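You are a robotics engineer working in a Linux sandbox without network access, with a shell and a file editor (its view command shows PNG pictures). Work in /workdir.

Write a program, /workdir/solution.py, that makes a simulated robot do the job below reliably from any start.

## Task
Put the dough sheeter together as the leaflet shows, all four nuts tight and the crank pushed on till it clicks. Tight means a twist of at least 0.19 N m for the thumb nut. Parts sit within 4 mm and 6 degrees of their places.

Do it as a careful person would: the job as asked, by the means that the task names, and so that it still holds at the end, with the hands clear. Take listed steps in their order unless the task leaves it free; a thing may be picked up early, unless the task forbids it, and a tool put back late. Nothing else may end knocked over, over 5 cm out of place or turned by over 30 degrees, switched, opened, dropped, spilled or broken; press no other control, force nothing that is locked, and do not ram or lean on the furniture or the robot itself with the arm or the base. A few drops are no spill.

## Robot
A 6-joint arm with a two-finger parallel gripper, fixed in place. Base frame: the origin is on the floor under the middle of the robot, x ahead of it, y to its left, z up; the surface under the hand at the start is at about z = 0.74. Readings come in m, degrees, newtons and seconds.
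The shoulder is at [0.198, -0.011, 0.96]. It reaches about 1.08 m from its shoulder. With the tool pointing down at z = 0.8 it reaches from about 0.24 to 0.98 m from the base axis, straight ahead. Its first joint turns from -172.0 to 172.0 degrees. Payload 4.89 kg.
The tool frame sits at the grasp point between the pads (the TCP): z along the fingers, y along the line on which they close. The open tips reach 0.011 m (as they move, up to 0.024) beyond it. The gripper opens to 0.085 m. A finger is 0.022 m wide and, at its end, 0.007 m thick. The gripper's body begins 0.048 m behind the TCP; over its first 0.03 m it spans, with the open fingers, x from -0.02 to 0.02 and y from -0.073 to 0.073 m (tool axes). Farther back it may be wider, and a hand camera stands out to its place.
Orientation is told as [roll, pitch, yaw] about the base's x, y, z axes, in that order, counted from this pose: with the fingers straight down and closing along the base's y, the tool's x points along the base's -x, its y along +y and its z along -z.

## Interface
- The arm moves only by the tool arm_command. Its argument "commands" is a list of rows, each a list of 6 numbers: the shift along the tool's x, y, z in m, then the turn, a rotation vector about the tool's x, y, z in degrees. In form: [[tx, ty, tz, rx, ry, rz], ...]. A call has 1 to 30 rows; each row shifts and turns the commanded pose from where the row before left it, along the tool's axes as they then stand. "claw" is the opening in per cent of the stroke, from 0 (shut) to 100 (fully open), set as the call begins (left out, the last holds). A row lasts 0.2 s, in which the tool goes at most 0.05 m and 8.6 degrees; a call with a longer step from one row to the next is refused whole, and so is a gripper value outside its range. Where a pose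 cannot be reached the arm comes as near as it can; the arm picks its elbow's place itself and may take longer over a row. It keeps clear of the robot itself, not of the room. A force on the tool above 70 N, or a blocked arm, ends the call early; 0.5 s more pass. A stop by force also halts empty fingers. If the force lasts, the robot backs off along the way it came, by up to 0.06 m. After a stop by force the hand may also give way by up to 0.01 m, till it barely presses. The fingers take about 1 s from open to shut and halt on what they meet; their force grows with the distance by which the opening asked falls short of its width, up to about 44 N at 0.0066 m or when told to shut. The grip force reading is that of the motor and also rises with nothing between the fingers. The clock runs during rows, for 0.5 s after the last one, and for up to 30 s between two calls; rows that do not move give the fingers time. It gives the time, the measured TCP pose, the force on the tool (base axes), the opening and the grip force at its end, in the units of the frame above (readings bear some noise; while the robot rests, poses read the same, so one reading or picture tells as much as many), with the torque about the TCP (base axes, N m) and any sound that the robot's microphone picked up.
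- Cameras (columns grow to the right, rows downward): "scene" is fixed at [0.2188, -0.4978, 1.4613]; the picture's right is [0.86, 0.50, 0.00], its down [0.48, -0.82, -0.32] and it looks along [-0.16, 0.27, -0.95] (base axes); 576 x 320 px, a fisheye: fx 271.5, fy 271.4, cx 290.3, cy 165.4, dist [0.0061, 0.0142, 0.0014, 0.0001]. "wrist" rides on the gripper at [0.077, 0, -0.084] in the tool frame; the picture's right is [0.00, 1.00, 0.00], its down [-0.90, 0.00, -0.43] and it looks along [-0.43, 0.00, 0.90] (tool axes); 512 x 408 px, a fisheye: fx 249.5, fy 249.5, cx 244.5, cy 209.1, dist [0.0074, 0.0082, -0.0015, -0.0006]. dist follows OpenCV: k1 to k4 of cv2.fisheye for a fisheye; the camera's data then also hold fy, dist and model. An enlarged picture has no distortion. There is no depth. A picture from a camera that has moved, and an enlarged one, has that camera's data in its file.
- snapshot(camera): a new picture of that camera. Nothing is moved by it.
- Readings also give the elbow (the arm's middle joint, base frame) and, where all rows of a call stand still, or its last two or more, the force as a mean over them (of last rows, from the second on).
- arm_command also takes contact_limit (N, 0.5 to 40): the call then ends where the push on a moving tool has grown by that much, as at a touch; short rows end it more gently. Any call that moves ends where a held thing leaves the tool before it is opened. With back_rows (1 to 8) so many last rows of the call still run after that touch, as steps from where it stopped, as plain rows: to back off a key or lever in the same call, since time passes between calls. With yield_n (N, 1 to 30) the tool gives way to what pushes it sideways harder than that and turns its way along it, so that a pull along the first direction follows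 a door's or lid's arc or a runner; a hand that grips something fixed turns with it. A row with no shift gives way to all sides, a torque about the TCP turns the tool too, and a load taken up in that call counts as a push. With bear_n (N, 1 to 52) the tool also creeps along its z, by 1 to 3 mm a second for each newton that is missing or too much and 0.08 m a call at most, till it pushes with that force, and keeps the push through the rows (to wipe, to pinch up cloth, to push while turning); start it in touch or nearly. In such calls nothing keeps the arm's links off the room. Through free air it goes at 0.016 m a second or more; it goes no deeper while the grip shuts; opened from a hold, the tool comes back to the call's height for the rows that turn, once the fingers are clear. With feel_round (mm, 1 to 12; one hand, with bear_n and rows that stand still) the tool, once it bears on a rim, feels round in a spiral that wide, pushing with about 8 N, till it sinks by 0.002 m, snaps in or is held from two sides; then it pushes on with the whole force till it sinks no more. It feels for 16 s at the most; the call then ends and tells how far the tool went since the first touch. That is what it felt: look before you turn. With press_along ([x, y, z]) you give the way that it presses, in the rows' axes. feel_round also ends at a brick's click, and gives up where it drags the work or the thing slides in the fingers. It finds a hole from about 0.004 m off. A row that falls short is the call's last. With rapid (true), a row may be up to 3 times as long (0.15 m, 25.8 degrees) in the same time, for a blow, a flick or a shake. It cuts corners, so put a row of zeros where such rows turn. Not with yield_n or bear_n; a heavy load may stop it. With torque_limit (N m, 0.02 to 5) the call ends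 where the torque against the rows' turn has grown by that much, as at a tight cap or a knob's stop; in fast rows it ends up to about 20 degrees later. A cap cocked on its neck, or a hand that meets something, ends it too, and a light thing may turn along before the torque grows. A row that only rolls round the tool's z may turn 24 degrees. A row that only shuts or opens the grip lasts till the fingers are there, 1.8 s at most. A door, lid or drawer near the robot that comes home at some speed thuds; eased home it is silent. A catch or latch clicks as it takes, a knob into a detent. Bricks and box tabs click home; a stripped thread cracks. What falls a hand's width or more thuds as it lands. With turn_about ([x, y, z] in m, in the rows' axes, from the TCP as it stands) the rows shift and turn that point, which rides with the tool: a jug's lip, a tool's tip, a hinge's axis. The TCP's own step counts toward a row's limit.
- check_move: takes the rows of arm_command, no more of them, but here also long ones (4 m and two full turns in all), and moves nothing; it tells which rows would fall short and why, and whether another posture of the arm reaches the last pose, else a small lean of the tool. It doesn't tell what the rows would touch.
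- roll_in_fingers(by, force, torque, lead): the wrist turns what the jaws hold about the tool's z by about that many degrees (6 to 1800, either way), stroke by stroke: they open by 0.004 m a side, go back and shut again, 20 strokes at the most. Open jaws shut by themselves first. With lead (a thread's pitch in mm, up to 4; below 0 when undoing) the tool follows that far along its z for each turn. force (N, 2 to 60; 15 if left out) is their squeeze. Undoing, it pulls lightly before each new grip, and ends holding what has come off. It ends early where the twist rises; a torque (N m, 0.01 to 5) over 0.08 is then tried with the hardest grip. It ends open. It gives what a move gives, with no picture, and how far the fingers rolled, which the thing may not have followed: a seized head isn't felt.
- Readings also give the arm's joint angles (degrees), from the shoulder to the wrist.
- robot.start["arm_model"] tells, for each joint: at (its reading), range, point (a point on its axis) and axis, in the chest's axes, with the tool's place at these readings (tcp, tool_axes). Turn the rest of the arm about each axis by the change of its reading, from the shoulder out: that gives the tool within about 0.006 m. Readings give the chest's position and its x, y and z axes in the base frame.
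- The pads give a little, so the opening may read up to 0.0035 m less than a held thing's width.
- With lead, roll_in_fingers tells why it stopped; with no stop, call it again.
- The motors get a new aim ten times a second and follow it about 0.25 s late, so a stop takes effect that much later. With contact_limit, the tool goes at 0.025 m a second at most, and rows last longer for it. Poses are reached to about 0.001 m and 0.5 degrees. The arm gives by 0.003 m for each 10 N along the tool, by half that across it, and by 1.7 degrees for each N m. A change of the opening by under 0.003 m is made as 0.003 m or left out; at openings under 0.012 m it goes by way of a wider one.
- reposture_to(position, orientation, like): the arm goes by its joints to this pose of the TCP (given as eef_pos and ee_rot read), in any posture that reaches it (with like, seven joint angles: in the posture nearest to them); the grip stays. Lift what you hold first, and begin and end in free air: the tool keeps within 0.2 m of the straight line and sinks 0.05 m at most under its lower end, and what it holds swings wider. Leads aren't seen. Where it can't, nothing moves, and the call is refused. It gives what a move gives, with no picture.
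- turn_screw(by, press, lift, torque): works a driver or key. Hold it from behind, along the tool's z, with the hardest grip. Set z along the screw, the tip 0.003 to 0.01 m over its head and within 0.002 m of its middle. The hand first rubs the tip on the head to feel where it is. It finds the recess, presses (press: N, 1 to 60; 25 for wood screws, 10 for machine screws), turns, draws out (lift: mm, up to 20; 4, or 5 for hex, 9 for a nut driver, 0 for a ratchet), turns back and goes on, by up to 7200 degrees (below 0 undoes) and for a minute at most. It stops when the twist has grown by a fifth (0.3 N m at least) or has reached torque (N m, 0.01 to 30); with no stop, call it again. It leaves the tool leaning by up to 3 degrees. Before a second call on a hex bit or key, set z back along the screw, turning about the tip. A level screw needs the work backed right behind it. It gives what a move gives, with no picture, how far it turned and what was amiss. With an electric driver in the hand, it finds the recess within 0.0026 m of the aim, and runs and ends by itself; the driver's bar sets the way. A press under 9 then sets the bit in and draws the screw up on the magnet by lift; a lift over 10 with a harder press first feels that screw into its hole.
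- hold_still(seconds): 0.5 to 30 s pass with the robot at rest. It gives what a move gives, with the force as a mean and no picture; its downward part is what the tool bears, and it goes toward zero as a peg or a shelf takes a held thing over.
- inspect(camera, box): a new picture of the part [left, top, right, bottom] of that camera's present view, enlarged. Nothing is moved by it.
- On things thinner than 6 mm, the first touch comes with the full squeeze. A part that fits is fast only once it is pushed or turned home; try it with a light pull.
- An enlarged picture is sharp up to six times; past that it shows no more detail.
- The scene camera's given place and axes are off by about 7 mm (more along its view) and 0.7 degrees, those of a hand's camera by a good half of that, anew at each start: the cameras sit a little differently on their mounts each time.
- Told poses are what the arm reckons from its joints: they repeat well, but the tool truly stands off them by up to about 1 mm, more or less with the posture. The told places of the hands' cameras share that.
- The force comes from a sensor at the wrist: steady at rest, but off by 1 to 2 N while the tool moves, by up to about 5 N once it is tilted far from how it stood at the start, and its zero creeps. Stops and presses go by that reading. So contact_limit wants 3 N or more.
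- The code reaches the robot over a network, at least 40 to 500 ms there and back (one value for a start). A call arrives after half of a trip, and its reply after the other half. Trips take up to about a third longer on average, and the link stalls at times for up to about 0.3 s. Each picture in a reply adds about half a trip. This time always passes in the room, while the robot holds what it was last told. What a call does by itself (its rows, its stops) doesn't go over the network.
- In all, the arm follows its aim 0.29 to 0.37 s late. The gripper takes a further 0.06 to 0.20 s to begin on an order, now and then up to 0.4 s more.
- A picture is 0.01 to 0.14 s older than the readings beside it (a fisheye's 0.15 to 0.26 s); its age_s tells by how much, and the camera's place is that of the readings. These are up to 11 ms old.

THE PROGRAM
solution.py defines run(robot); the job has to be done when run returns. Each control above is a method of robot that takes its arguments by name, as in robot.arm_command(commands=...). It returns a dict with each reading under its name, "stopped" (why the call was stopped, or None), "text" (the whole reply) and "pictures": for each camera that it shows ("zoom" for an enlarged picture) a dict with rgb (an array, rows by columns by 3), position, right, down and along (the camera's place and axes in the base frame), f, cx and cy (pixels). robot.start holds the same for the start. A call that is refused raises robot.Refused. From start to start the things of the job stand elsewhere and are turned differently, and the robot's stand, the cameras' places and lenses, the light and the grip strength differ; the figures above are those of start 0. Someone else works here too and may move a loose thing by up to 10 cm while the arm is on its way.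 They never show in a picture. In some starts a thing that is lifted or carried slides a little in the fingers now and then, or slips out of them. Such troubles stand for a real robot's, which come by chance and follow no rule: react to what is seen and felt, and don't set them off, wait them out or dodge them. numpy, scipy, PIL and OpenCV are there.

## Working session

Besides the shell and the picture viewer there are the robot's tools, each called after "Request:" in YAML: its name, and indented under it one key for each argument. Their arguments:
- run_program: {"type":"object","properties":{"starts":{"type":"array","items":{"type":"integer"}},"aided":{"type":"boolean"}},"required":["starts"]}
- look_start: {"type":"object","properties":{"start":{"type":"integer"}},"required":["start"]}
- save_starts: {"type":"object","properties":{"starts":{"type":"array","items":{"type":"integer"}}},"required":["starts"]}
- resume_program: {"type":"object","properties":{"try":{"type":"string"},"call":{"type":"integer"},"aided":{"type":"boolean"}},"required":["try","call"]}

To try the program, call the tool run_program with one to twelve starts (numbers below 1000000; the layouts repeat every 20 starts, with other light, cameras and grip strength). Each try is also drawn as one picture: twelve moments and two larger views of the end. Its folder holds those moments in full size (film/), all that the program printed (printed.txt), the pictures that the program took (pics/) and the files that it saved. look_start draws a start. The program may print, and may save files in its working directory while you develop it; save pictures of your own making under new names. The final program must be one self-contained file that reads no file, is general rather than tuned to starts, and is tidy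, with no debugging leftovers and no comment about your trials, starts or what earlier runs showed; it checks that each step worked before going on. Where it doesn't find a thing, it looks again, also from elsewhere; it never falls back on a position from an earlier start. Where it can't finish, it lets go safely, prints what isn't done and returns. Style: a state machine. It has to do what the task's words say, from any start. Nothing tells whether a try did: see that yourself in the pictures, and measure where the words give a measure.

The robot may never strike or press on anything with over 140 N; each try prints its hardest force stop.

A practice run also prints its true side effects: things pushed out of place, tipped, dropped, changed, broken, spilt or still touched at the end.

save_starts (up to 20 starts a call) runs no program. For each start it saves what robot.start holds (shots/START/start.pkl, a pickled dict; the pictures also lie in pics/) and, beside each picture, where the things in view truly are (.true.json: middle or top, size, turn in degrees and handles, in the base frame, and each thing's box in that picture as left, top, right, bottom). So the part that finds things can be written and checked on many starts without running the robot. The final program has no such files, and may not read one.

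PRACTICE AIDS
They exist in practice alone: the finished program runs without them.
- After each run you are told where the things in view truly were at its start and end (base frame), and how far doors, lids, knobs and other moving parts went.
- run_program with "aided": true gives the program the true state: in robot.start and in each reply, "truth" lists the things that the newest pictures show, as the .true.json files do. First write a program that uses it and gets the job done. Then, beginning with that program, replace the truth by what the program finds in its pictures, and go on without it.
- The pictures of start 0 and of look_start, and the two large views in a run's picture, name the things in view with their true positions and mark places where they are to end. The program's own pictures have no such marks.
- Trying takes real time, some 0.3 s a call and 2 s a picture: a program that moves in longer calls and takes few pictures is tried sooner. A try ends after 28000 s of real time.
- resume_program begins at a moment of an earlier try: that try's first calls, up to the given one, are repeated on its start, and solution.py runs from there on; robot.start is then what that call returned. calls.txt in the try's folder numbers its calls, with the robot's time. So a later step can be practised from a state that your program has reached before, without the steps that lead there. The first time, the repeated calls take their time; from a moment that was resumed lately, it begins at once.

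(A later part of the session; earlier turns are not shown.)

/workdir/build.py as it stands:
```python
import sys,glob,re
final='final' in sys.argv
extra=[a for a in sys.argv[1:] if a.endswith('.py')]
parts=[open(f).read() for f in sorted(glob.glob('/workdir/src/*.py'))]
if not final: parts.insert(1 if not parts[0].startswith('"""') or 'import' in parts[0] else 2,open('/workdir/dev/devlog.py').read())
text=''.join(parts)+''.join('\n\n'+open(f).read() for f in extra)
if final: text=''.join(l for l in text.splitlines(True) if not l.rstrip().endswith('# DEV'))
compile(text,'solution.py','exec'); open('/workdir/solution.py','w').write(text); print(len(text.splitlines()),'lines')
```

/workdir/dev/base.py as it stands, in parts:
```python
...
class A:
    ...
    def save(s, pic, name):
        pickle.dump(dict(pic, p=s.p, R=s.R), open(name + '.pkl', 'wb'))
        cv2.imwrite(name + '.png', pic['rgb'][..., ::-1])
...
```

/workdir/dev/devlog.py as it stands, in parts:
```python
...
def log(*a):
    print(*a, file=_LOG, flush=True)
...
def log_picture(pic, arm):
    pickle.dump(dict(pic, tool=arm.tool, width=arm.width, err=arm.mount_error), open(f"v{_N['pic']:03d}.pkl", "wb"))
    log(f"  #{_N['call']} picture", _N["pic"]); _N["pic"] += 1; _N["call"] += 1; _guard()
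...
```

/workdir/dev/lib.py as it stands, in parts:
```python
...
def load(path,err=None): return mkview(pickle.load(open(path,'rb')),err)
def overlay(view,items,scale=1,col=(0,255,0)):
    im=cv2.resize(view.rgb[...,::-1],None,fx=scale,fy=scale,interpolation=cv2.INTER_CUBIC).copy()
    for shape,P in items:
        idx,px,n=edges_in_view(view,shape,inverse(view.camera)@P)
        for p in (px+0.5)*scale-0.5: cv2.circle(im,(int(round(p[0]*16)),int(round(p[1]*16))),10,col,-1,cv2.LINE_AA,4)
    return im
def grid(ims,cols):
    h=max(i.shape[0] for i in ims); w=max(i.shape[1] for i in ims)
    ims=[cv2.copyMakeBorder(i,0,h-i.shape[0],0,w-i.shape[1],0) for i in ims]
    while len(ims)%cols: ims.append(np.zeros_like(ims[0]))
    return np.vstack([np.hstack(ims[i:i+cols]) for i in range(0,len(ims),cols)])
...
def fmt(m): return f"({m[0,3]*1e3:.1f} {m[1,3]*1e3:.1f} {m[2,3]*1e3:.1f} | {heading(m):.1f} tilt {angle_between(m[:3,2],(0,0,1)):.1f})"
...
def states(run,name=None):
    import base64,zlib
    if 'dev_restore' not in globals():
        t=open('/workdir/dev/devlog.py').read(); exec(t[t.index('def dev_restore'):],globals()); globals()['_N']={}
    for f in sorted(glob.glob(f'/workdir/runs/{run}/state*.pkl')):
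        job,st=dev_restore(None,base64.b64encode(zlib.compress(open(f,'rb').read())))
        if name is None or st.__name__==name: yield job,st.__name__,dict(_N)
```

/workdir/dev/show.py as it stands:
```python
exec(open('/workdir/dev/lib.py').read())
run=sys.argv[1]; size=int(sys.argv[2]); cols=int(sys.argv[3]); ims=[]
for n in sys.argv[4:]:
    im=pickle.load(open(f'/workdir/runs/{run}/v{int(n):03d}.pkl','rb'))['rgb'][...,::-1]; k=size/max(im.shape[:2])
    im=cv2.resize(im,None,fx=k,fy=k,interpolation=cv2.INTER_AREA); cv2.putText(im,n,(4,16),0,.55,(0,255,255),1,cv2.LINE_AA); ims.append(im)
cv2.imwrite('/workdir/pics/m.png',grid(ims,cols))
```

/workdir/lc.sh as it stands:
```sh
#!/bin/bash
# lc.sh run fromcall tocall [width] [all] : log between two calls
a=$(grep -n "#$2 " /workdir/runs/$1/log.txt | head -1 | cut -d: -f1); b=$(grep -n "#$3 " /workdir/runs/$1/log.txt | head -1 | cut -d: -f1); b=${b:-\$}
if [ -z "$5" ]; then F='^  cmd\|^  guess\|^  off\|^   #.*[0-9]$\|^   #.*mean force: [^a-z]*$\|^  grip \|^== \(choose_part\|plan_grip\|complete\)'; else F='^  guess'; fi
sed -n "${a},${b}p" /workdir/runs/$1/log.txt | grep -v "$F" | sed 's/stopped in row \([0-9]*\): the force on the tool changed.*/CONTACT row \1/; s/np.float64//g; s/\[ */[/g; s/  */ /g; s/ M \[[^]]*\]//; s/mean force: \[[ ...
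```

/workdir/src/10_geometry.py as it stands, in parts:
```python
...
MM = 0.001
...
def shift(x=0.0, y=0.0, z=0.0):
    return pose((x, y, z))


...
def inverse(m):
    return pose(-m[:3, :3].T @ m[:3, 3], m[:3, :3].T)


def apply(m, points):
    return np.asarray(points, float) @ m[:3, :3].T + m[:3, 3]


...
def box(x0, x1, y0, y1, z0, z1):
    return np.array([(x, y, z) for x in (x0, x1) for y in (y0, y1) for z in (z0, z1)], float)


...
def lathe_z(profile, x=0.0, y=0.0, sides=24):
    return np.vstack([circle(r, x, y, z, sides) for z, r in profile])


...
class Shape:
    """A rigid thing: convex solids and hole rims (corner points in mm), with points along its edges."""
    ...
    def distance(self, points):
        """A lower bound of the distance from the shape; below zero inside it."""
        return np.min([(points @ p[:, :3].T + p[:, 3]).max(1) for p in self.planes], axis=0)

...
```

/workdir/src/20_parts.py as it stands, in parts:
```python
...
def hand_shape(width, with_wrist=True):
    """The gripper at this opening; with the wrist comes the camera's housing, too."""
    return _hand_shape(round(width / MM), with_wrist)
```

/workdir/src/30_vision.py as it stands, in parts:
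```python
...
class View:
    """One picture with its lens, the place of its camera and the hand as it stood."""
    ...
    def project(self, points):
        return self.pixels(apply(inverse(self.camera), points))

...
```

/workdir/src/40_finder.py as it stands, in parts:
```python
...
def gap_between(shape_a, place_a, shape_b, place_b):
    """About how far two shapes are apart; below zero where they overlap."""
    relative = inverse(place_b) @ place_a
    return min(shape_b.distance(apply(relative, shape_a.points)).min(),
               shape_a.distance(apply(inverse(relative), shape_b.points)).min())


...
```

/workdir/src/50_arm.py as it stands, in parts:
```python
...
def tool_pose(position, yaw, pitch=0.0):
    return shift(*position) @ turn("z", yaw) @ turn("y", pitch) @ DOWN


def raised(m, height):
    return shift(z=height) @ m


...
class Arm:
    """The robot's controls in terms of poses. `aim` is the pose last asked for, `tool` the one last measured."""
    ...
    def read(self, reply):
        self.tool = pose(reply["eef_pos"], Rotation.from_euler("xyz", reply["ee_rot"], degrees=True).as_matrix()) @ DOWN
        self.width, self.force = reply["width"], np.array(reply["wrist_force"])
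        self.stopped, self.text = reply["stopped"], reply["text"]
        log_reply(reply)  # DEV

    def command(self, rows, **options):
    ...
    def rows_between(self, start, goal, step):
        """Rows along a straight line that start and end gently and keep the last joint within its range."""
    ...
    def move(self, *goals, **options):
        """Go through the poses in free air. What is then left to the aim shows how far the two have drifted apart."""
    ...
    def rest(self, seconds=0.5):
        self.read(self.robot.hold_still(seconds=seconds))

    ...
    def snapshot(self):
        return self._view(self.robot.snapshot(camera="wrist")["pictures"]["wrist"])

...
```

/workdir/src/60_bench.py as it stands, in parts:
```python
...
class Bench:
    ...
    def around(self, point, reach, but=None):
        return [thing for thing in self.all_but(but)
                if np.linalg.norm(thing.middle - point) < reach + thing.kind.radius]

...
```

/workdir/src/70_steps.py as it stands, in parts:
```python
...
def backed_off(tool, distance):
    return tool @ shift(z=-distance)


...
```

View /workdir/pics/m.png

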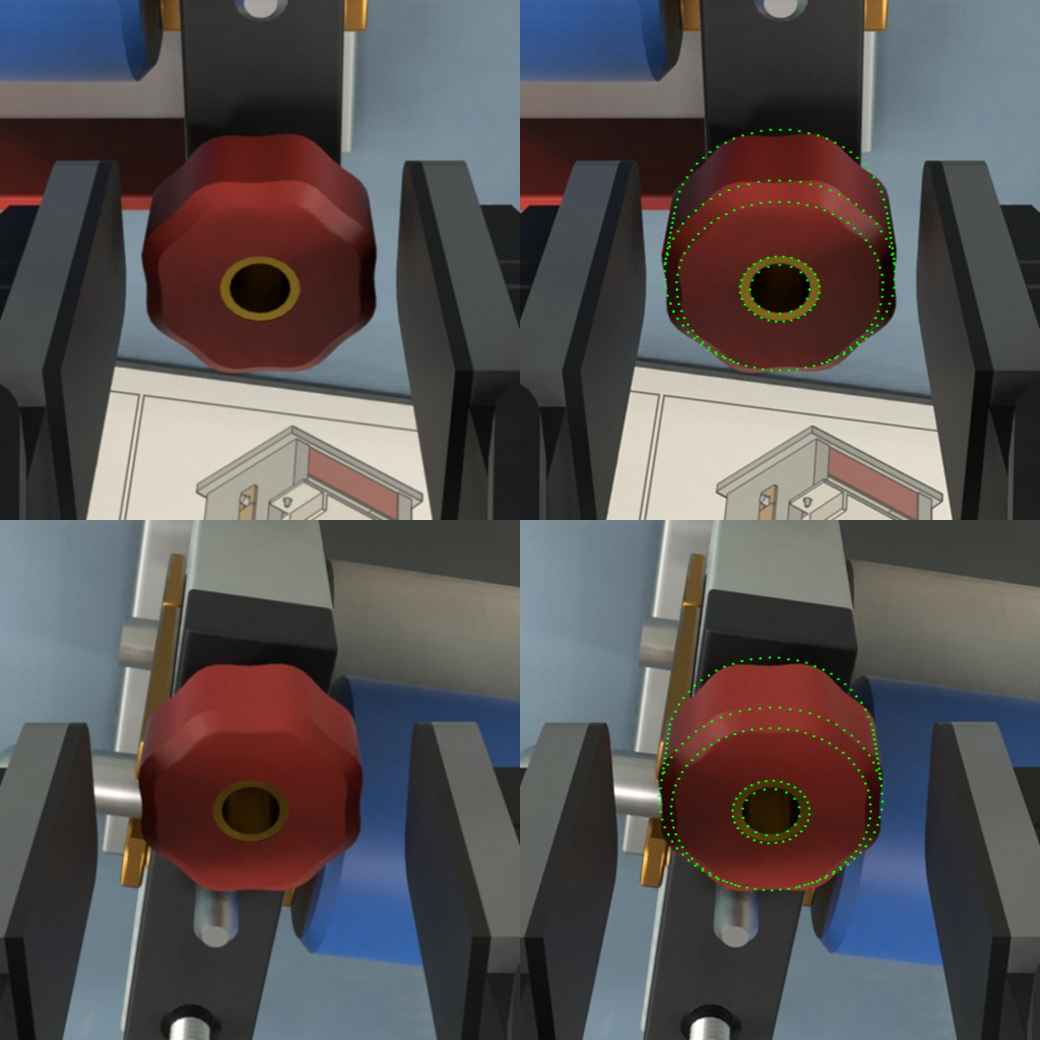

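```bash
cd /workdir && ./lc.sh 022_start18 203 226 170; echo ....; ./lc.sh 022_start18 250 262 170;  echo ....; ./lc.sh 022_start18 288 299 170; echo ....; ./lc.sh 022_start18 324 335 170; echo ....; ./lc.sh 022_start18 358 372 170; grep calibrated runs/022_start*/log.txt
```

```text
p56  placed clamp bar 0.92 [-1. -0.08 0.19 0.12 -0.6 -0.26]
== approach thumb nut call 203
p57  track thumb nut 0.70 [0.56 1.22 0.1 0. 0. thumb nut 0.71 [0.61 1.19 0.05 0. 
p58  track thumb nut 0.71 [-0.1 -0.07 0.11 0. thumb nut 0.71 [-0.03 -0.06 -0.01 0. 
== pick thumb nut call 209
 gripped 0.0259 [-0.49 0.67 -0.57 -0.1 -0.3 0.2 ]
== carry thumb nut call 212
== align thumb nut call 214
p59  held raw 0.75 [0.85 -0.28 0.46 0.04 -0.1 0.06]
 held 0.75 [1.15 -0.28 0.06 0.04 -0.1 0.06]
p60  frame 0.83 [0.59 0.14 0.07 0.12 -0.15 0.12]
== insert thumb nut call 218
 #219 t=386.8 [0.5156, -0.6357, 0.9095] [-0.1, 0.2, -126.3] F [-0.6, 0.4, 1.9] w 0.0259 37.2 q6 62.0 CONTACT row 6
== check_depth thumb nut call 219
 at [0.69 0.93 12.71 -0.1 0.13 -0.14] [-0.6 0.4 1.9]
p61  held raw 0.76 [-0.33 -0. 0.43 0.14 -0.13 0.03]
 held 0.76 [-0.04 -0.01 0.03 0.14 -0.13 0.03]
== feel_round thumb nut call 221
 #222 t=393.0 [0.5154, -0.6341, 0.9031] [-0.5, 0.3, -126.3] F [0.4, 0.3, 2.0] w 0.0259 37.5 q6 62.0  the tool went since the first touch: [-0.0004, 0.0014, -0.0063] stopp
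== check_depth thumb nut call 222
 at [-0.48 -0.4 6.29 -0.64 0.1 -0.17] [0.4 0.3 2. ]
== tighten thumb nut call 223
p62  nut 0.67 6.7 False
....
== align thumb nut call 251
p69  held raw 0.75 [0.66 -0.32 0.39 0.1 -0.65 0.14]
 held 0.75 [0.81 -0.32 0.19 0.1 -0.65 0.14]
p70  frame 0.79 [-0.4 -0.01 0.01 -0.12 0.14 -0.01]
== insert thumb nut call 255
 #256 t=593.9 [0.4237, -0.4948, 0.9085] [0.2, 0.7, -126.0] F [0.9, 0.1, 1.0] w 0.0259 36.7 q6 59.4 CONTACT row 6
== check_depth thumb nut call 256
 at [-0.12 -0.42 11.26 0. -0.03 0.09] [0.9 0.1 1. ]
p71  held raw 0.77 [-0.07 0.04 0.03 0.02 -0.2 0.03]
 held 0.77 [-0.07 0.04 0.03 0.02 -0.2 0.03]
== feel_round thumb nut call 258
 #259 t=598.4 [0.4242, -0.4944, 0.9034] [-0.1, 0.9, -125.9] F [-0.1, 0.1, 0.9] w 0.0259 37.4 q6 59.4  the tool went since the first touch: [0.0005, 0.0004, -0.0054] stopp
== check_depth thumb nut call 259
 at [-0.72 -0.38 6.14 -0.32 -0.03 0.16] [-0.1 0.1 0.9]
== tighten thumb nut call 260
p72 ....
== align thumb nut call 288
p79  held raw 0.75 [0.7 -0.3 0.44 -0.07 -0.25 -0.02]
 held 0.75 [1. -0.3 0.04 -0.07 -0.25 -0.02]
p80  frame 0.79 [0.26 -0.25 0.34 -0.02 -0.15 -0.21]
== insert thumb nut call 292
 #293 t=801.1 [0.5498, -0.5881, 0.909] [-0.1, 0.3, -126.4] F [0.0, -0.6, 1.0] w 0.0259 36.8 q6 66.0 CONTACT row 6
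== check_depth thumb nut call 293
 at [-0.09 0.14 11.75 0.02 -0.06 0.06] [0. -0.6 1. ]
p81  held raw 0.76 [-0.38 -0.01 0.47 0.09 -0.06 -0.04]
 held 0.76 [-0.08 -0.01 0.07 0.09 -0.06 -0.04]
== feel_round thumb nut call 295
 #296 t=806.3 [0.55, -0.5868, 0.9036] [-0.3, 0.3, -126.4] F [-0.6, -0.2, 1.7] w 0.0259 36.6 q6 66.0  the tool went since the first touch: [0.0, 0.001, -0.0056] stopped in
== check_depth thumb nut call 296
 at [-1.15 -0.6 6.28 -0.26 -0.13 0.1 ] [-0.6 -0.2 1.7]
== tighten thumb nut call 297
p82 ....
== align thumb nut call 325
p89  held raw 0.68 [0.04 -0.32 1.18 -0.15 -1.18 -0.02]
 held 0.68 [0.79 -0.33 0.18 -0.15 -1.18 -0.02]
p90  frame 0.87 [-0.38 0.21 -0.34 -0.01 0.13 0.15]
== insert thumb nut call 329
 #330 t=1016.0 [0.3894, -0.5417, 0.9034] [-0.2, 1.4, -126.3] F [-1.1, -0.7, 0.9] w 0.0244 36.5 q6 55.0 CONTACT row 7
== check_depth thumb nut call 330
 at [-0.07 -0.67 6.27 -0.13 0.1 0.01] [-1.1 -0.7 0.9]
== tighten thumb nut call 331
p91  nut 0.62 6.6 False
....
== carry white dough table call 358
== align white dough table call 360
p98  held raw 0.86 [1.03 -0.68 0.63 0.08 -0.78 0.14]
 held 0.86 [1.18 -0.78 0.45 0.08 -0.78 0.14]
p99  frame 0.72 [-0.92 1.61 0.86 0.16 -0.09 0. ]
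== insert white dough table call 364
 #365 t=1222.1 [0.4717, -0.4725, 0.8617] [0.1, 0.7, -126.3] F [0.7, -0.6, 0.1] w 0.0059 36.0 q6 64.8 CONTACT row 6
== check_depth white dough table call 365
 at [-1.21 -0.46 11.14 0.04 0.03 -0.15] [0.7 -0.6 0.1]
p100  held raw 0.87 [-0.21 0.13 0.24 -0.1 0.21 -0.12]
 held 0.87 [-0.06 0.03 0.06 -0.1 0.21 -0.12]
== feel_round white dough table call 367
 #368 t=1230.0 [0.4703, -0.4686, 0.8496] [-0.3, 0.3, -126.5] F [-0.4, -0.8, 0.2] w 0.0059 35.7 q6 65.2  the tool went since the first touch: [-0.0015, 0.0039, -0.0122] st
== check_depth white dough table call 368
 at [2.41 -2.47 -1.27 0.22 -0.27 -0.23] [-0.4 -0.8 0.2]
== check_part white dough table call 369
p101 runs/022_start11/log.txt:calibrated 0.74 [-0.69  1.3   2.5  -0.18  0.52  0.15] (469.2 -569.7 739.1 | -136.8 tilt 0.0)
runs/022_start14/log.txt:calibrated 0.72 [ 0.97  1.6   2.68 -0.23  0.13  0.08] (413.8 -465.3 739.2 | 54.7 tilt 0.0)
runs/022_start16/log.txt:calibrated 0.76 [ 3.85  1.38  1.03 -0.14  0.17  0.09] (564.8 -404.8 739.1 | -144.6 tilt 0.0)
runs/022_start18/log.txt:calibrated 0.77 [-0.95  1.77 12.88 -0.15  0.2  -0.27] (470.2 -563.7 739.6 | 143.7 tilt 0.0)
runs/022_start5/log.txt:calibrated 0.67 [-2.1  -1.65  1.89  0.14  0.37 -0.42] (463.6 -545.4 739.4 | -139.0 tilt 0.0)
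runs/022_start8/log.txt:calibrated 0.74 [-1.61 -2.35 -6.26  0.04  0.47 -0.34] (612.7 -471.0 739.7 | -135.1 tilt 0.0)
```

```bash
cd /workdir && ./lc.sh 022_start14 172 186 170; echo ....; ./lc.sh 022_start16 380 393 170; echo ....; ./lc.sh 022_start5 208 275 170
```

```text
== carry clamp bar call 172
== align clamp bar call 174
p48  held raw 0.73 [0.51 -0.56 0.42 0.14 -0.07 -0.06]
 held 0.73 [0.67 -0.55 0.23 0.14 -0.07 -0.06]
p49  frame 0.79 [-0.13 0.1 0.18 0.03 0.01 0.02]
== insert clamp bar call 178
 #179 t=328.2 [0.3678, -0.5299, 0.8938] [0.6, 0.3, -125.5] F [0.0, -0.1, -1.2] w 0.08 30.6 q6 52.8 CONTACT row 6
== check_depth clamp bar call 179
 at [0.68 -0.41 22.61 0.23 0.18 -0.1 ] [0. -0.1 -1.2]
p50  held raw 0.78 [-0.25 -0.05 0.3 -0.1 -0.15 -0.02]
 held 0.78 [-0.09 -0.05 0.11 -0.1 -0.15 -0.02]
== feel_round clamp bar call 181
 #182 t=349.0 [0.3673, -0.5294, 0.872] [0.8, 0.1, -124.0] F [-4.3, -8.4, 7.6] w 0.08 30.0 q6 51.3  the tool went since the first touch: [-0.0007, 0.0004, 0.0003]
== check_depth clamp bar call 182
 at [0.76 -1.18 0.7 0.53 -0.15 1.42] [-4.3 -8.4 7.6]
== check_part clamp bar call 183
p51 ....
== align white dough table call 381
p102  held raw 0.76 [0.05 -0.21 -0.29 -0.05 -0.49 0.35]
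 held 0.76 [-0.1 -0.12 -0.11 -0.05 -0.49 0.35]
p103  frame 0.67 [-1.41 2.32 0.11 0.02 -0.19 0.15]
== insert white dough table call 385
 #386 t=1262.5 [0.4756, -0.3754, 0.8594] [-0.5, 0.6, -54.2] F [-4.0, -0.6, -1.9] w 0.0059 42.8 q6 -1.5 CONTACT row 6
== check_depth white dough table call 386
 at [1.79 -0.94 9.71 -0.09 -0.34 -0. ] [-4. -0.6 -1.9]
p104  held raw 0.72 [0.18 -0.14 -0.06 -0.14 0.09 0.01]
 held 0.72 [0.18 -0.14 -0.06 -0.14 0.09 0.01]
== feel_round white dough table call 388
 #389 t=1268.0 [0.4746, -0.3746, 0.8493] [0.3, 0.1, -54.6] F [-0.4, 0.1, -0.7] w 0.0059 42.7 q6 -1.5  the tool went since the first touch: [-0.0006, 0.0004, -0.0094] stop
== check_depth white dough table call 389
 at [1.87 -1.68 0.68 0.31 0.6 -0.42] [-0.4 0.1 -0.7]
== check_part white dough table call 390
p105 ....
p56  placed clamp bar 0.9 [0.52 0.25 0.1 0.1 -0.47 -0.1 ]
== approach clamp bar call 208
p57  track clamp bar 0.88 [0.58 0.66 -0.08 0. 
p58  track clamp bar 0.91 [0.07 -0.8 -0.11 0. 
== pick clamp bar call 214
 #215 t=429.1 [0.3961, -0.68, 0.7723] [0.1, -0.1, 50.6] F [-1.5, -1.8, -1.2] w 0.0853 0.0 q6 -124.5 CONTACT row 13
 TROUBLE the arm was stopped: CONTACT row 13
== recover clamp bar call 215
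== look_around clamp bar call 217
p59 p60 p61  spot [396.8 -679.59 750.72]
p62 p63 p64  identify 56 
 clamp bar 0.58 158 (396.1 -680.3 741.5 | 50.8 tilt 3.4) 
 clamp bar 0.46 50 (399.5 -678.5 747.7 | -129.2 tilt 5.6) 
 clamp bar 0.47 47 (399.2 -678.3 759.7 | 50.9 tilt 173.0)
== approach clamp bar call 237
p65  track clamp bar 0.80 [0.3 0.58 -0.4 0. 
p66  track clamp bar 0.81 [-0.39 -0.65 -0.69 -0. 
== pick clamp bar call 243
 #244 t=475.9 [0.397, -0.6792, 0.7766] [0.1, 3.4, 51.1] F [-0.7, -0.3, 1.0] w 0.0853 0.0 q6 -124.0 CONTACT row 13
 TROUBLE the arm was stopped: CONTACT row 13
== recover clamp bar call 244
== look_around clamp bar call 246
p67 p68 p69  spot [396.56 -679.54 750.72]
p70 p71 p72  identify 41 
 clamp bar 0.59 167 (396.1 -680.0 741.3 | 50.9 tilt 2.1) 
 clamp bar 0.57 148 (396.0 -680.1 741.1 | 50.9 tilt 3.3) 
 clamp bar 0.40 -1 (398.1 -677.8 745.5 | -129.4 tilt 44.3)
== approach clamp bar call 266
p73  track clamp bar 0.82 [0.51 0.12 -0.43 0. 
p74  track clamp bar 0.88 [-0.48 -0.5 -0.76 0. 
== pick clamp bar call 272
 gripped 0.08 [0.74 0.43 -0.07 -0. -0.1 -0.09]
```

```bash
cd /workdir && python3 dev/show.py 022_start5 400 3 57 58 59 60 66 74; ./lc.sh 022_start5 213 217 220 all;  ./lc.sh 022_start5 242 245 220 all; ./lc.sh 022_start5 271 275 220 all
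```

```text
 #213 t=425.6 [0.3968, -0.6793, 0.8128] [0.1, 0.1, 51.1] F [-0.3, -0.7, -0.2] w 0.0853 0.0 q6 -124.9 
p58  track clamp bar 0.91 [0.07 -0.8 -0.11 0. 
== pick clamp bar call 214
 cmd 17 [-0. -0.66 58.04 0.06 -0.03 0.15] {'contact_limit': 6}
 #215 t=429.1 [0.3961, -0.68, 0.7723] [0.1, -0.1, 50.6] F [-1.5, -1.8, -1.2] w 0.0853 0.0 q6 -124.5 CONTACT row 13
 TROUBLE the arm was stopped: CONTACT row 13
== recover clamp bar call 215
 #216 t=430.2 [0.3966, -0.6798, 0.7728] [0.1, 0.0, 50.6] F [-0.6, -0.7, -0.2] w 0.0853 0.1 q6 -124.4 
 cmd 6 [-0. 0. -30. 0. 0. 0.] {}
 #217 t=432.3 [0.3967, -0.6798, 0.8033] [0.1, 0.1, 50.6] F [-0.2, -0.4, -0.1] w 0.0853 0.0 q6 -124.4
 #242 t=472.4 [0.3987, -0.6769, 0.8122] [0.1, 3.5, 51.1] F [-0.4, -0.2, 0.4] w 0.0853 0.1 q6 -123.8 
p66  track clamp bar 0.81 [-0.39 -0.65 -0.69 -0. 
== pick clamp bar call 243
 cmd 17 [0.28 -0.55 56.71 -0.02 -0.04 0.06] {'contact_limit': 6}
 #244 t=475.9 [0.397, -0.6792, 0.7766] [0.1, 3.4, 51.1] F [-0.7, -0.3, 1.0] w 0.0853 0.0 q6 -124.0 CONTACT row 13
 TROUBLE the arm was stopped: CONTACT row 13
== recover clamp bar call 244
 #245 t=477.0 [0.3972, -0.6791, 0.7767] [0.1, 3.5, 51.1] F [0.0, -0.2, 0.2] w 0.0853 0.1 q6 -124.0 
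 #271 t=519.0 [0.3958, -0.68, 0.8117] [0.0, -0.1, 50.8] F [-0.2, -0.3, 0.5] w 0.0853 0.2 q6 -124.7 
p74  track clamp bar 0.88 [-0.48 -0.5 -0.76 0. 
== pick clamp bar call 272
 cmd 17 [0.27 -0.53 56.78 0. 0.03 0.11] {'contact_limit': 6}
 #273 t=523.4 [0.3957, -0.6806, 0.7554] [0.0, -0.1, 50.8] F [-0.2, -0.5, 0.5] w 0.0853 0.0 q6 -124.7
 off [0.76 0.29 0.03 -0. -0.1 -0.09]
 cmd 5 [0. 0. 0. 0. 0. 0.] {'claw': 0.0}
 #274 t=525.6 [0.3956, -0.6805, 0.7555] [0.0, -0.1, 50.8] F [-0.5, -0.2, 0.6] w 0.08 31.5 q6 -124.7 
 gripped 0.08 [0.74 0.43 -0.07 -0. -0.1 -0.09]
 cmd 5 [-0.01 0. -20. 0. 0. 0. ] {}
 #275 t=527.4 [0.396, -0.6805, 0.7754] [0.0, -0.1, 50.8] F [-0.1, -0.3, -0.5] w 0.08 31.4 q6 -124.7
```

View /workdir/pics/m.png

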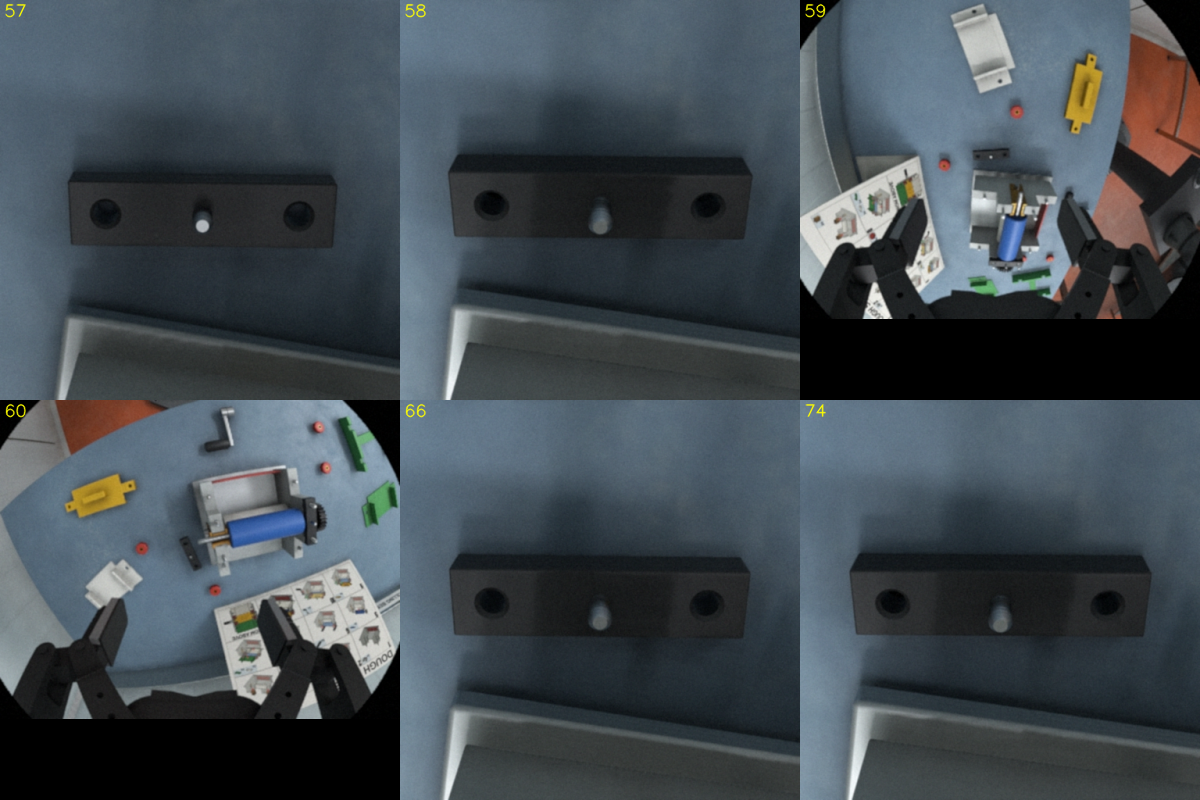

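```bash
cd /workdir && grep -n "^  grip " runs/022_start5/log.txt | sed -n '10,16p'; cat > dev/t10.py <<'E'
exec(open('/workdir/dev/lib.py').read())
for job,name,N in states('022_start5','pick'):
    if N['call'] in (215,244,273):
        b=job.bench; g=job.part.place@job.plan.grip.tool
        print(N, fmt(g))
        for dz in (0,5,10,15,17,20,22,25,30,35,40):
            t=backed_off(g,dz*MM)
            gaps=[(gap_between(hand_shape(0.085),t,*th.body)*1e3,th.kind.name) for th in b.around(t[:3,3],0.15,job.part)]
            m=min(gaps); th=[th for th in b.around(t[:3,3],0.15,job.part) if th.kind.name==m[1]][0]
            p=apply(inverse(t)@th.place,th.kind.shape.points); d=hand_shape(0.085).distance(p)
            print(dz,round(m[0],1),m[1],p[d.argmin()]*1e3)
E
python3 dev/t10.py
```

```text
533:  grip 7.8 0.085 3.9
591:  grip 7.6 0.085 4.0
652:  grip 1.6 0.085 4.0
713:  grip 1.6 0.085 4.0
773:  grip 8.0 0.044000000000000004 4.7
864:  grip 8.0 0.044000000000000004 5.9
952:  grip 8.0 0.044000000000000004 4.7
{'pic': 59, 'call': 215} (396.9 -679.6 754.5 | -129.2 tilt 180.0)
0 10.5 frame [ -52.781     8.4633 -100.6954]
5 10.6 frame [-52.781    8.4633 -95.6954]
10 10.6 frame [-52.781    8.4633 -90.6954]
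15 10.6 frame [-52.7583   8.4682 -77.7621]
17 10.6 frame [-52.764    8.4669 -77.7454]
20 10.6 frame [-52.7696   8.4657 -76.7287]
22 10.6 frame [-52.7753   8.4645 -76.712 ]
25 10.6 frame [-52.9495   9.4307 -76.6872]
30 10.6 frame [-52.9495   9.4307 -71.6872]
35 13.2 frame [-52.9495   9.4307 -66.6872]
40 13.9 blue roller [-33.4186  49.5725 -54.3677]
{'pic': 67, 'call': 244} (396.7 -679.8 755.7 | -129.2 tilt 176.6)
0 5.1 frame [ -47.0798    8.6496 -102.4387]
5 5.4 frame [-47.0798   8.6496 -97.4387]
10 5.9 frame [-47.0798   8.6496 -92.4387]
15 6.4 frame [-47.0798   8.6496 -87.4387]
17 6.3 frame [-47.0798   8.6496 -85.4387]
20 6.1 frame [-47.0798   8.6496 -82.4387]
22 6.0 frame [-47.0798   8.6496 -80.4387]
25 5.9 frame [-47.1904   9.6199 -78.4359]
30 6.9 frame [-47.1904   9.6199 -73.4359]
35 8.6 frame [-47.1904   9.6199 -68.4359]
40 8.9 blue roller [-28.257   49.9585 -53.8142]
{'pic': 75, 'call': 273} (396.4 -680.2 755.4 | -129.3 tilt 180.0)
0 11.3 frame [-53.5382   8.5115 -99.7919]
5 11.3 frame [-53.5382   8.5115 -94.7919]
10 11.3 frame [-53.5382   8.5115 -89.7919]
15 11.3 frame [-53.5155   8.5164 -76.8586]
17 11.3 frame [-53.5212   8.5152 -76.8419]
20 11.4 frame [-53.5325   8.5128 -77.8086]
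22 11.4 frame [-53.5382   8.5115 -77.7919]
25 11.4 frame [-53.7058   9.4791 -75.7837]
30 11.4 frame [-53.7058   9.4791 -70.7837]
35 14.0 frame [-53.7058   9.4791 -65.7837]
40 14.6 blue roller [-34.1387  49.6033 -53.4642]
```

```bash
cd /workdir && ls runs/022_start5/film | head -20; ls runs/022_start5 | grep -v "^state\|^v[0-9]"; python3 -c "
from PIL import Image
import glob
for f in sorted(glob.glob('runs/022_start5/film/*'))[:3]: print(f, Image.open(f).size)"
```

```text
00_0s.png
01_34s.png
02_97s.png
03_127s.png
04_187s.png
05_262s.png
06_370s.png
07_510s.png
08_853s.png
09_1058s.png
10_1333s.png
11_1525s.png
calls.txt
film
film.png
log.txt
pics
printed.txt
solution.py
runs/022_start5/film/00_0s.png (640, 400)
runs/022_start5/film/01_34s.png (640, 400)
runs/022_start5/film/02_97s.png (640, 400)
```

```bash
cd /workdir && python3 -c "
from PIL import Image
import glob
fs=sorted(glob.glob('runs/022_start5/film/*'))
ims=[Image.open(fs[i]).convert('RGB') for i in (4,6,7,8)]
W=Image.new('RGB',(1280,800))
for i,im in enumerate(ims): W.paste(im,((i%2)*640,(i//2)*400))
W.save('pics/m.png')"
```

```text
(no output)
```

View /workdir/pics/m.png

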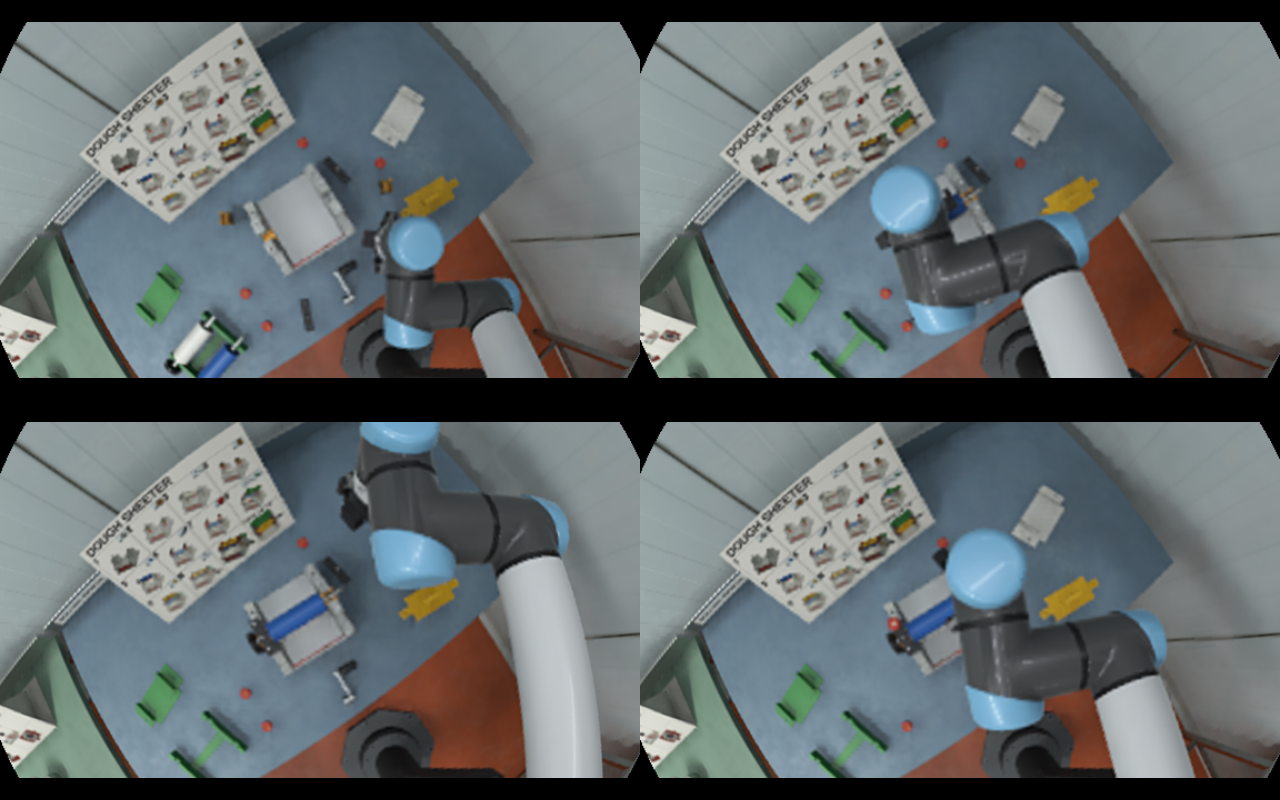

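```bash
cd /workdir && cat > dev/x4.py <<'E'
def run(robot):
    arm=Arm(robot)
    base=tool_pose((0.17,-0.60,1.12),-90,-80)
    log(base)
    arm.move(raised(arm.aim,0.08))
    cur=arm.aim
    # pitch up in the tool's own axes
    for yaw in (-90,):
        arm.move(tool_pose((0.17,-0.60,1.12),yaw,0))
        rows=arm.rows_between(arm.aim,arm.aim,0.04)
        arm.command([[0,0,0,0,-8,0]]*9)
    for k in range(3):
        arm.rest()
        p=robot.snapshot(camera='scene')['pictures']['scene']
        v=View(p,arm.tool,arm.width,np.eye(4)); c=v.project(apply(arm.tool,(0,0,-0.09)))
        c=np.clip(c,(95,95),(480,224))
        z=robot.inspect(camera='scene',box=[int(c[0]-95),int(c[1]-95),int(c[0]+95),int(c[1]+95)])['pictures']['zoom']
        log_picture(z,arm)
        arm.command([[0,0,0,0,0,(-15 if k==0 else 15)]]*(6 if k==0 else 12))
E
python3 build.py dev/x4.py
```

```text
1995 lines
```

Request:
run_program:
  starts: [0]

```text
start 0: the program ran to its end; ended at 20 s after 15 calls; force stops 0; side effects: none; picture: runs/023_start0/film.png
truly, at the start (base frame, m): sheeter frame middle [0.435, -0.435, 0.811], turned -135.0 degrees; short bearing block middle [0.428, -0.219, 0.752], turned -39.0 degrees; tall bearing block middle [0.493, -0.039, 0.763], turned -130.0 degrees; clamp bar middle [0.74, -0.402, 0.751], turned 49.0 degrees; short bearing block middle [0.24, -0.409, 0.752], turned -55.0 degrees; tall bearing block middle [0.291, -0.813, 0.763], turned 27.0 degrees; clamp bar middle [0.375, -0.247, 0.751], turned 63.0 degrees; white roller middle [0.59, -0.154, 0.771], turned -49.0 degrees; blue roller middle [0.53, -0.095, 0.771], turned -49.0 degrees; green dough table middle [0.671, -0.22, 0.753], turned 39.0 degrees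; white dough table middle [0.278, -0.607, 0.753], turned -141.0 degrees; finger guard middle [0.072, -0.566, 0.756], turned 55.0 degrees; thumb nut middle [0.581, -0.326, 0.749], turned -2.0 degrees; thumb nut middle [0.693, -0.34, 0.749], turned -17.0 degrees; thumb nut middle [0.518, -0.555, 0.749], turned -140.0 degrees; thumb nut middle [0.263, -0.471, 0.749], turned 44.0 degrees
truly, at the end (base frame, m): sheeter frame middle [0.435, -0.435, 0.811], turned -135.0 degrees; short bearing block middle [0.428, -0.219, 0.752], turned -39.0 degrees; tall bearing block middle [0.493, -0.039, 0.763], turned -130.0 degrees; clamp bar middle [0.74, -0.402, 0.751], turned 49.0 degrees; short bearing block middle [0.24, -0.409, 0.752], turned -55.0 degrees; tall bearing block middle [0.291, -0.813, 0.763], turned 27.0 degrees; clamp bar middle [0.375, -0.247, 0.751], turned 63.0 degrees; white roller middle [0.59, -0.154, 0.771], turned -49.0 degrees; blue roller middle [0.53, -0.095, 0.771], turned -49.0 degrees; green dough table middle [0.671, -0.22, 0.753], turned 39.0 degrees; white dough table middle [0.278, -0.607, 0.753], turned -141.0 degrees; finger guard middle [0.072, -0.566, 0.756], turned 55.0 degrees; thumb nut middle [0.581, -0.326, 0.749], turned -2.0 degrees; thumb nut middle [0.693, -0.34, 0.749], turned -17.0 degrees; thumb nut middle [0.518, -0.555, 0.749], turned -140.0 degrees; thumb nut middle [0.263, -0.471, 0.749], turned 44.0 degrees
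```

```bash
cd /workdir && cat > dev/t11.py <<'E'
exec(open('/workdir/dev/lib.py').read())
ims=[]
for n in range(3):
    p=pickle.load(open(f'runs/023_start0/v{n:03d}.pkl','rb'))
    v=View(p,p['tool'],p['width'],np.eye(4)); v.occluders=[]
    k=620/v.rgb.shape[0]
    v.rgb=(255*(v.rgb/255.)**0.6).astype(np.uint8)
    ims.append(overlay(v,[(hand_shape(0.085),p['tool'])],k)); print(v.rgb.shape, apply(inverse(p['tool']),v.camera[:3,3]))
cv2.imwrite('/workdir/pics/m.png',grid(ims,3))
E
python3 dev/t11.py
```

```text
(576, 576, 3) [-0.293   0.0484 -0.2018]
(576, 576, 3) [-0.0499 -0.2928 -0.2018]
(576, 576, 3) [ 0.0486  0.2924 -0.2023]
```

View /workdir/pics/m.png

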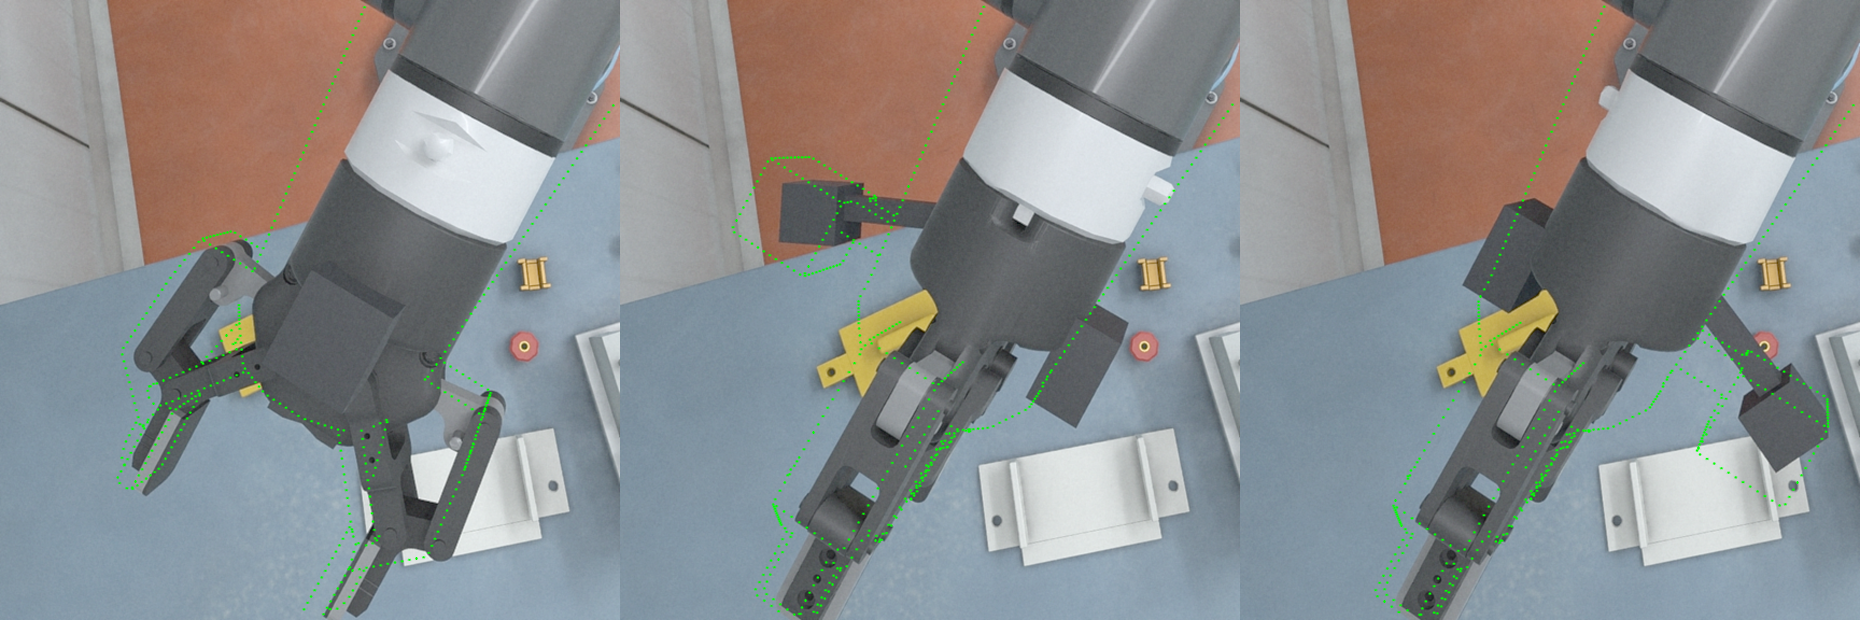

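```bash
cd /workdir && cat > dev/t11.py <<'E'
exec(open('/workdir/dev/lib.py').read())
ims=[]
S=Shape([box(-54,-36,-17,17,-124,-81), lathe_z([(-90,38),(-185,38)]), box(64, 101, -16, 16, -112, -78), box(-11,11,42.6,50,-27,11), box(-11,11,-50,-42.6,-27,11)],spacing=1.5)
for n in range(3):
    p=pickle.load(open(f'runs/023_start0/v{n:03d}.pkl','rb'))
    v=View(p,p['tool'],p['width'],shift(-0.0055,0.001,0.0)); v.occluders=[]
    k=620/v.rgb.shape[0]
    v.rgb=(255*(v.rgb/255.)**0.6).astype(np.uint8)
    ims.append(overlay(v,[(S,p['tool'])],k))
cv2.imwrite('/workdir/pics/m.png',grid(ims,3))
E
python3 dev/t11.py
```

```text
(no output)
```

View /workdir/pics/m.png

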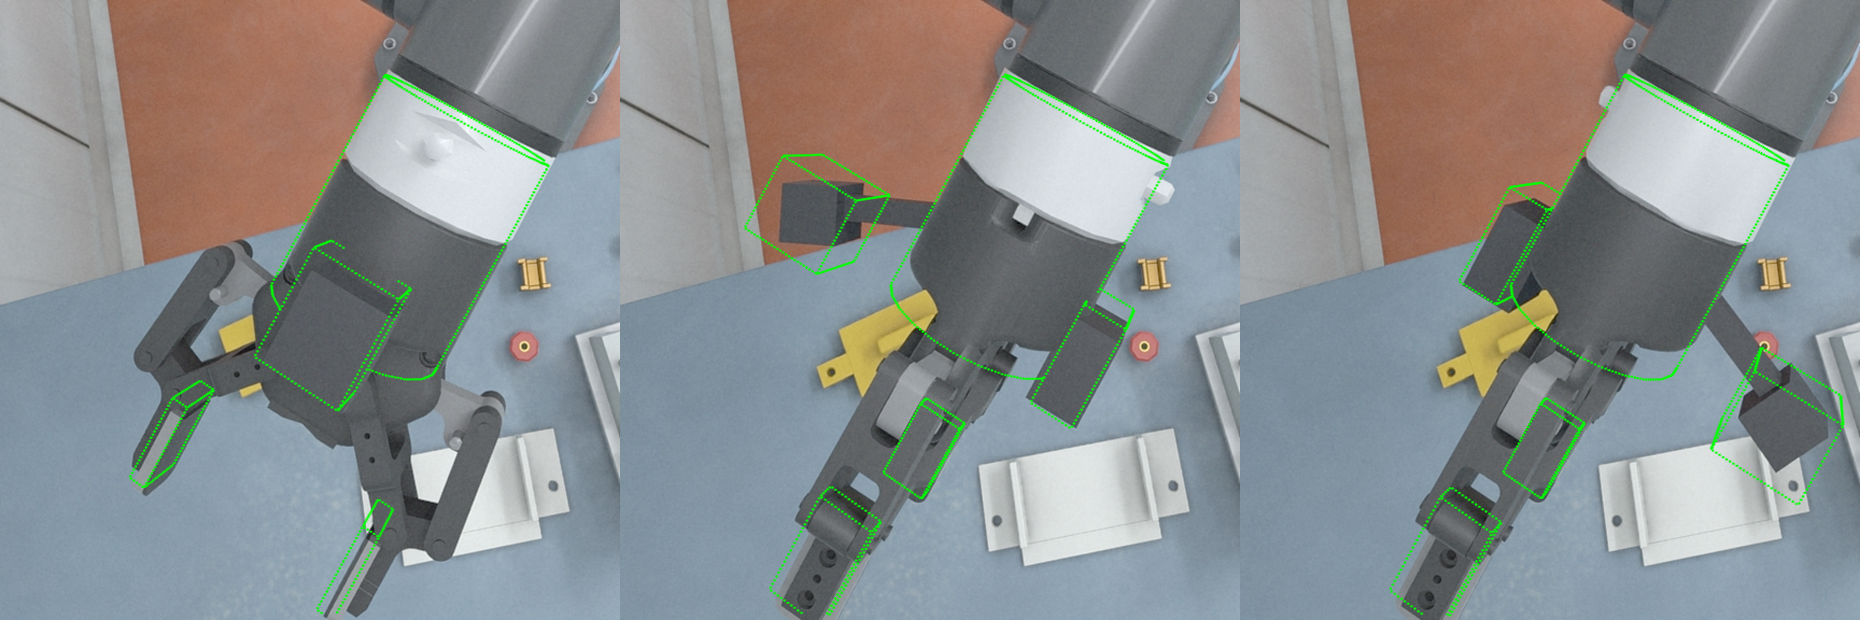

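```bash
cd /workdir && cat > dev/scores.py <<'E'
import sys,re,glob,collections
import numpy as np
S=collections.defaultdict(list)
for run in sys.argv[1:]:
  for d in sorted(glob.glob(f'/workdir/runs/{run}*')):
    kind=''
    for l in open(d+'/log.txt'):
        m=re.match(r'== (\w+) (.*?) ?call (\d+)',l)
        if m: kind=m[2]; st=m[1]
        if l.startswith('  track'): S['track',kind].append(max(map(float,re.findall(r'[a-z] (\d\.\d\d) \[',l))))
        m=re.match(r'  (held raw|frame|nut) (\d\.\d+)',l)
        if m: S[m[1],kind].append(float(m[2]))
        m=re.match(r'  placed (.*) (\d\.\d+) \[',l)
        if m: S['placed',m[1]+('' if st!='finish' else ' fin')].append(float(m[2]))
for k in sorted(S): a=np.sort(S[k]); print(k,len(a),a[:4],'med',np.median(a))
E
python3 dev/scores.py 021 022
```

```text
('frame', '') 5 [0.56 0.56 0.6  0.62] med 0.6
('frame', 'blue roller') 8 [0.78 0.8  0.8  0.81] med 0.81
('frame', 'clamp bar') 16 [0.65 0.66 0.68 0.7 ] med 0.795
('frame', 'crank') 11 [0.45 0.49 0.55 0.57] med 0.59
('frame', 'finger guard') 7 [0.69 0.72 0.74 0.74] med 0.74
('frame', 'green dough table') 7 [0.63 0.67 0.69 0.7 ] med 0.7
('frame', 'short block') 16 [0.67 0.7  0.7  0.72] med 0.745
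('frame', 'tall block') 16 [0.7  0.71 0.74 0.75] med 0.765
('frame', 'thumb nut') 32 [0.66 0.7  0.7  0.71] med 0.79
('frame', 'white dough table') 7 [0.55 0.59 0.6  0.6 ] med 0.6
('frame', 'white roller') 8 [0.78 0.79 0.79 0.82] med 0.825
('held raw', 'blue roller') 6 [0.61 0.62 0.68 0.7 ] med 0.69
('held raw', 'clamp bar') 13 [0.73 0.78 0.78 0.79] med 0.79
('held raw', 'crank') 5 [0.72 0.75 0.76 0.76] med 0.76
('held raw', 'finger guard') 5 [0.68 0.7  0.77 0.77] med 0.77
('held raw', 'green dough table') 5 [0.73 0.83 0.83 0.86] med 0.83
('held raw', 'short block') 13 [0.76 0.76 0.78 0.82] med 0.84
('held raw', 'tall block') 12 [0.73 0.75 0.77 0.78] med 0.8
('held raw', 'thumb nut') 25 [0.66 0.66 0.66 0.67] med 0.71
('held raw', 'white dough table') 7 [0.69 0.71 0.72 0.76] med 0.76
('held raw', 'white roller') 6 [0.6  0.61 0.62 0.66] med 0.64
('nut', 'thumb nut') 118 [0.54 0.55 0.56 0.57] med 0.64
('placed', 'blue roller') 8 [0.62 0.71 0.72 0.74] med 0.745
('placed', 'clamp bar') 16 [0.9  0.91 0.92 0.92] med 0.945
('placed', 'crank') 7 [0.64 0.65 0.71 0.73] med 0.73
('placed', 'finger guard') 7 [0.71 0.75 0.76 0.78] med 0.78
('placed', 'finger guard fin') 5 [0.71 0.78 0.81 0.83] med 0.81
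('placed', 'green dough table') 7 [0.79 0.8  0.8  0.81] med 0.81
('placed', 'green dough table fin') 5 [0.81 0.84 0.87 0.93] med 0.87
('placed', 'short block') 16 [0.9  0.9  0.92 0.92] med 0.95
('placed', 'tall block') 16 [0.9  0.91 0.92 0.92] med 0.925
('placed', 'thumb nut') 29 [0.7  0.7  0.7  0.71] med 0.77
('placed', 'white dough table') 7 [0.74 0.78 0.79 0.82] med 0.82
('placed', 'white dough table fin') 5 [0.74 0.76 0.77 0.78] med 0.77
('placed', 'white roller') 8 [0.7  0.71 0.73 0.74] med 0.745
('track', 'blue roller') 16 [0.68 0.71 0.72 0.72] med 0.76
('track', 'clamp bar') 38 [0.77 0.8  0.81 0.82] med 0.92
('track', 'crank') 22 [0.67 0.68 0.69 0.69] med 0.73
('track', 'finger guard') 16 [0.75 0.75 0.77 0.78] med 0.84
('track', 'green dough table') 16 [0.7  0.73 0.73 0.75] med 0.795
('track', 'short block') 38 [0.88 0.9  0.9  0.9 ] med 0.94
('track', 'tall block') 32 [0.88 0.88 0.89 0.9 ] med 0.92
('track', 'thumb nut') 62 [0.64 0.66 0.68 0.69] med 0.72
('track', 'white dough table') 14 [0.65 0.67 0.68 0.71] med 0.75
('track', 'white roller') 16 [0.72 0.73 0.73 0.74] med 0.76
```

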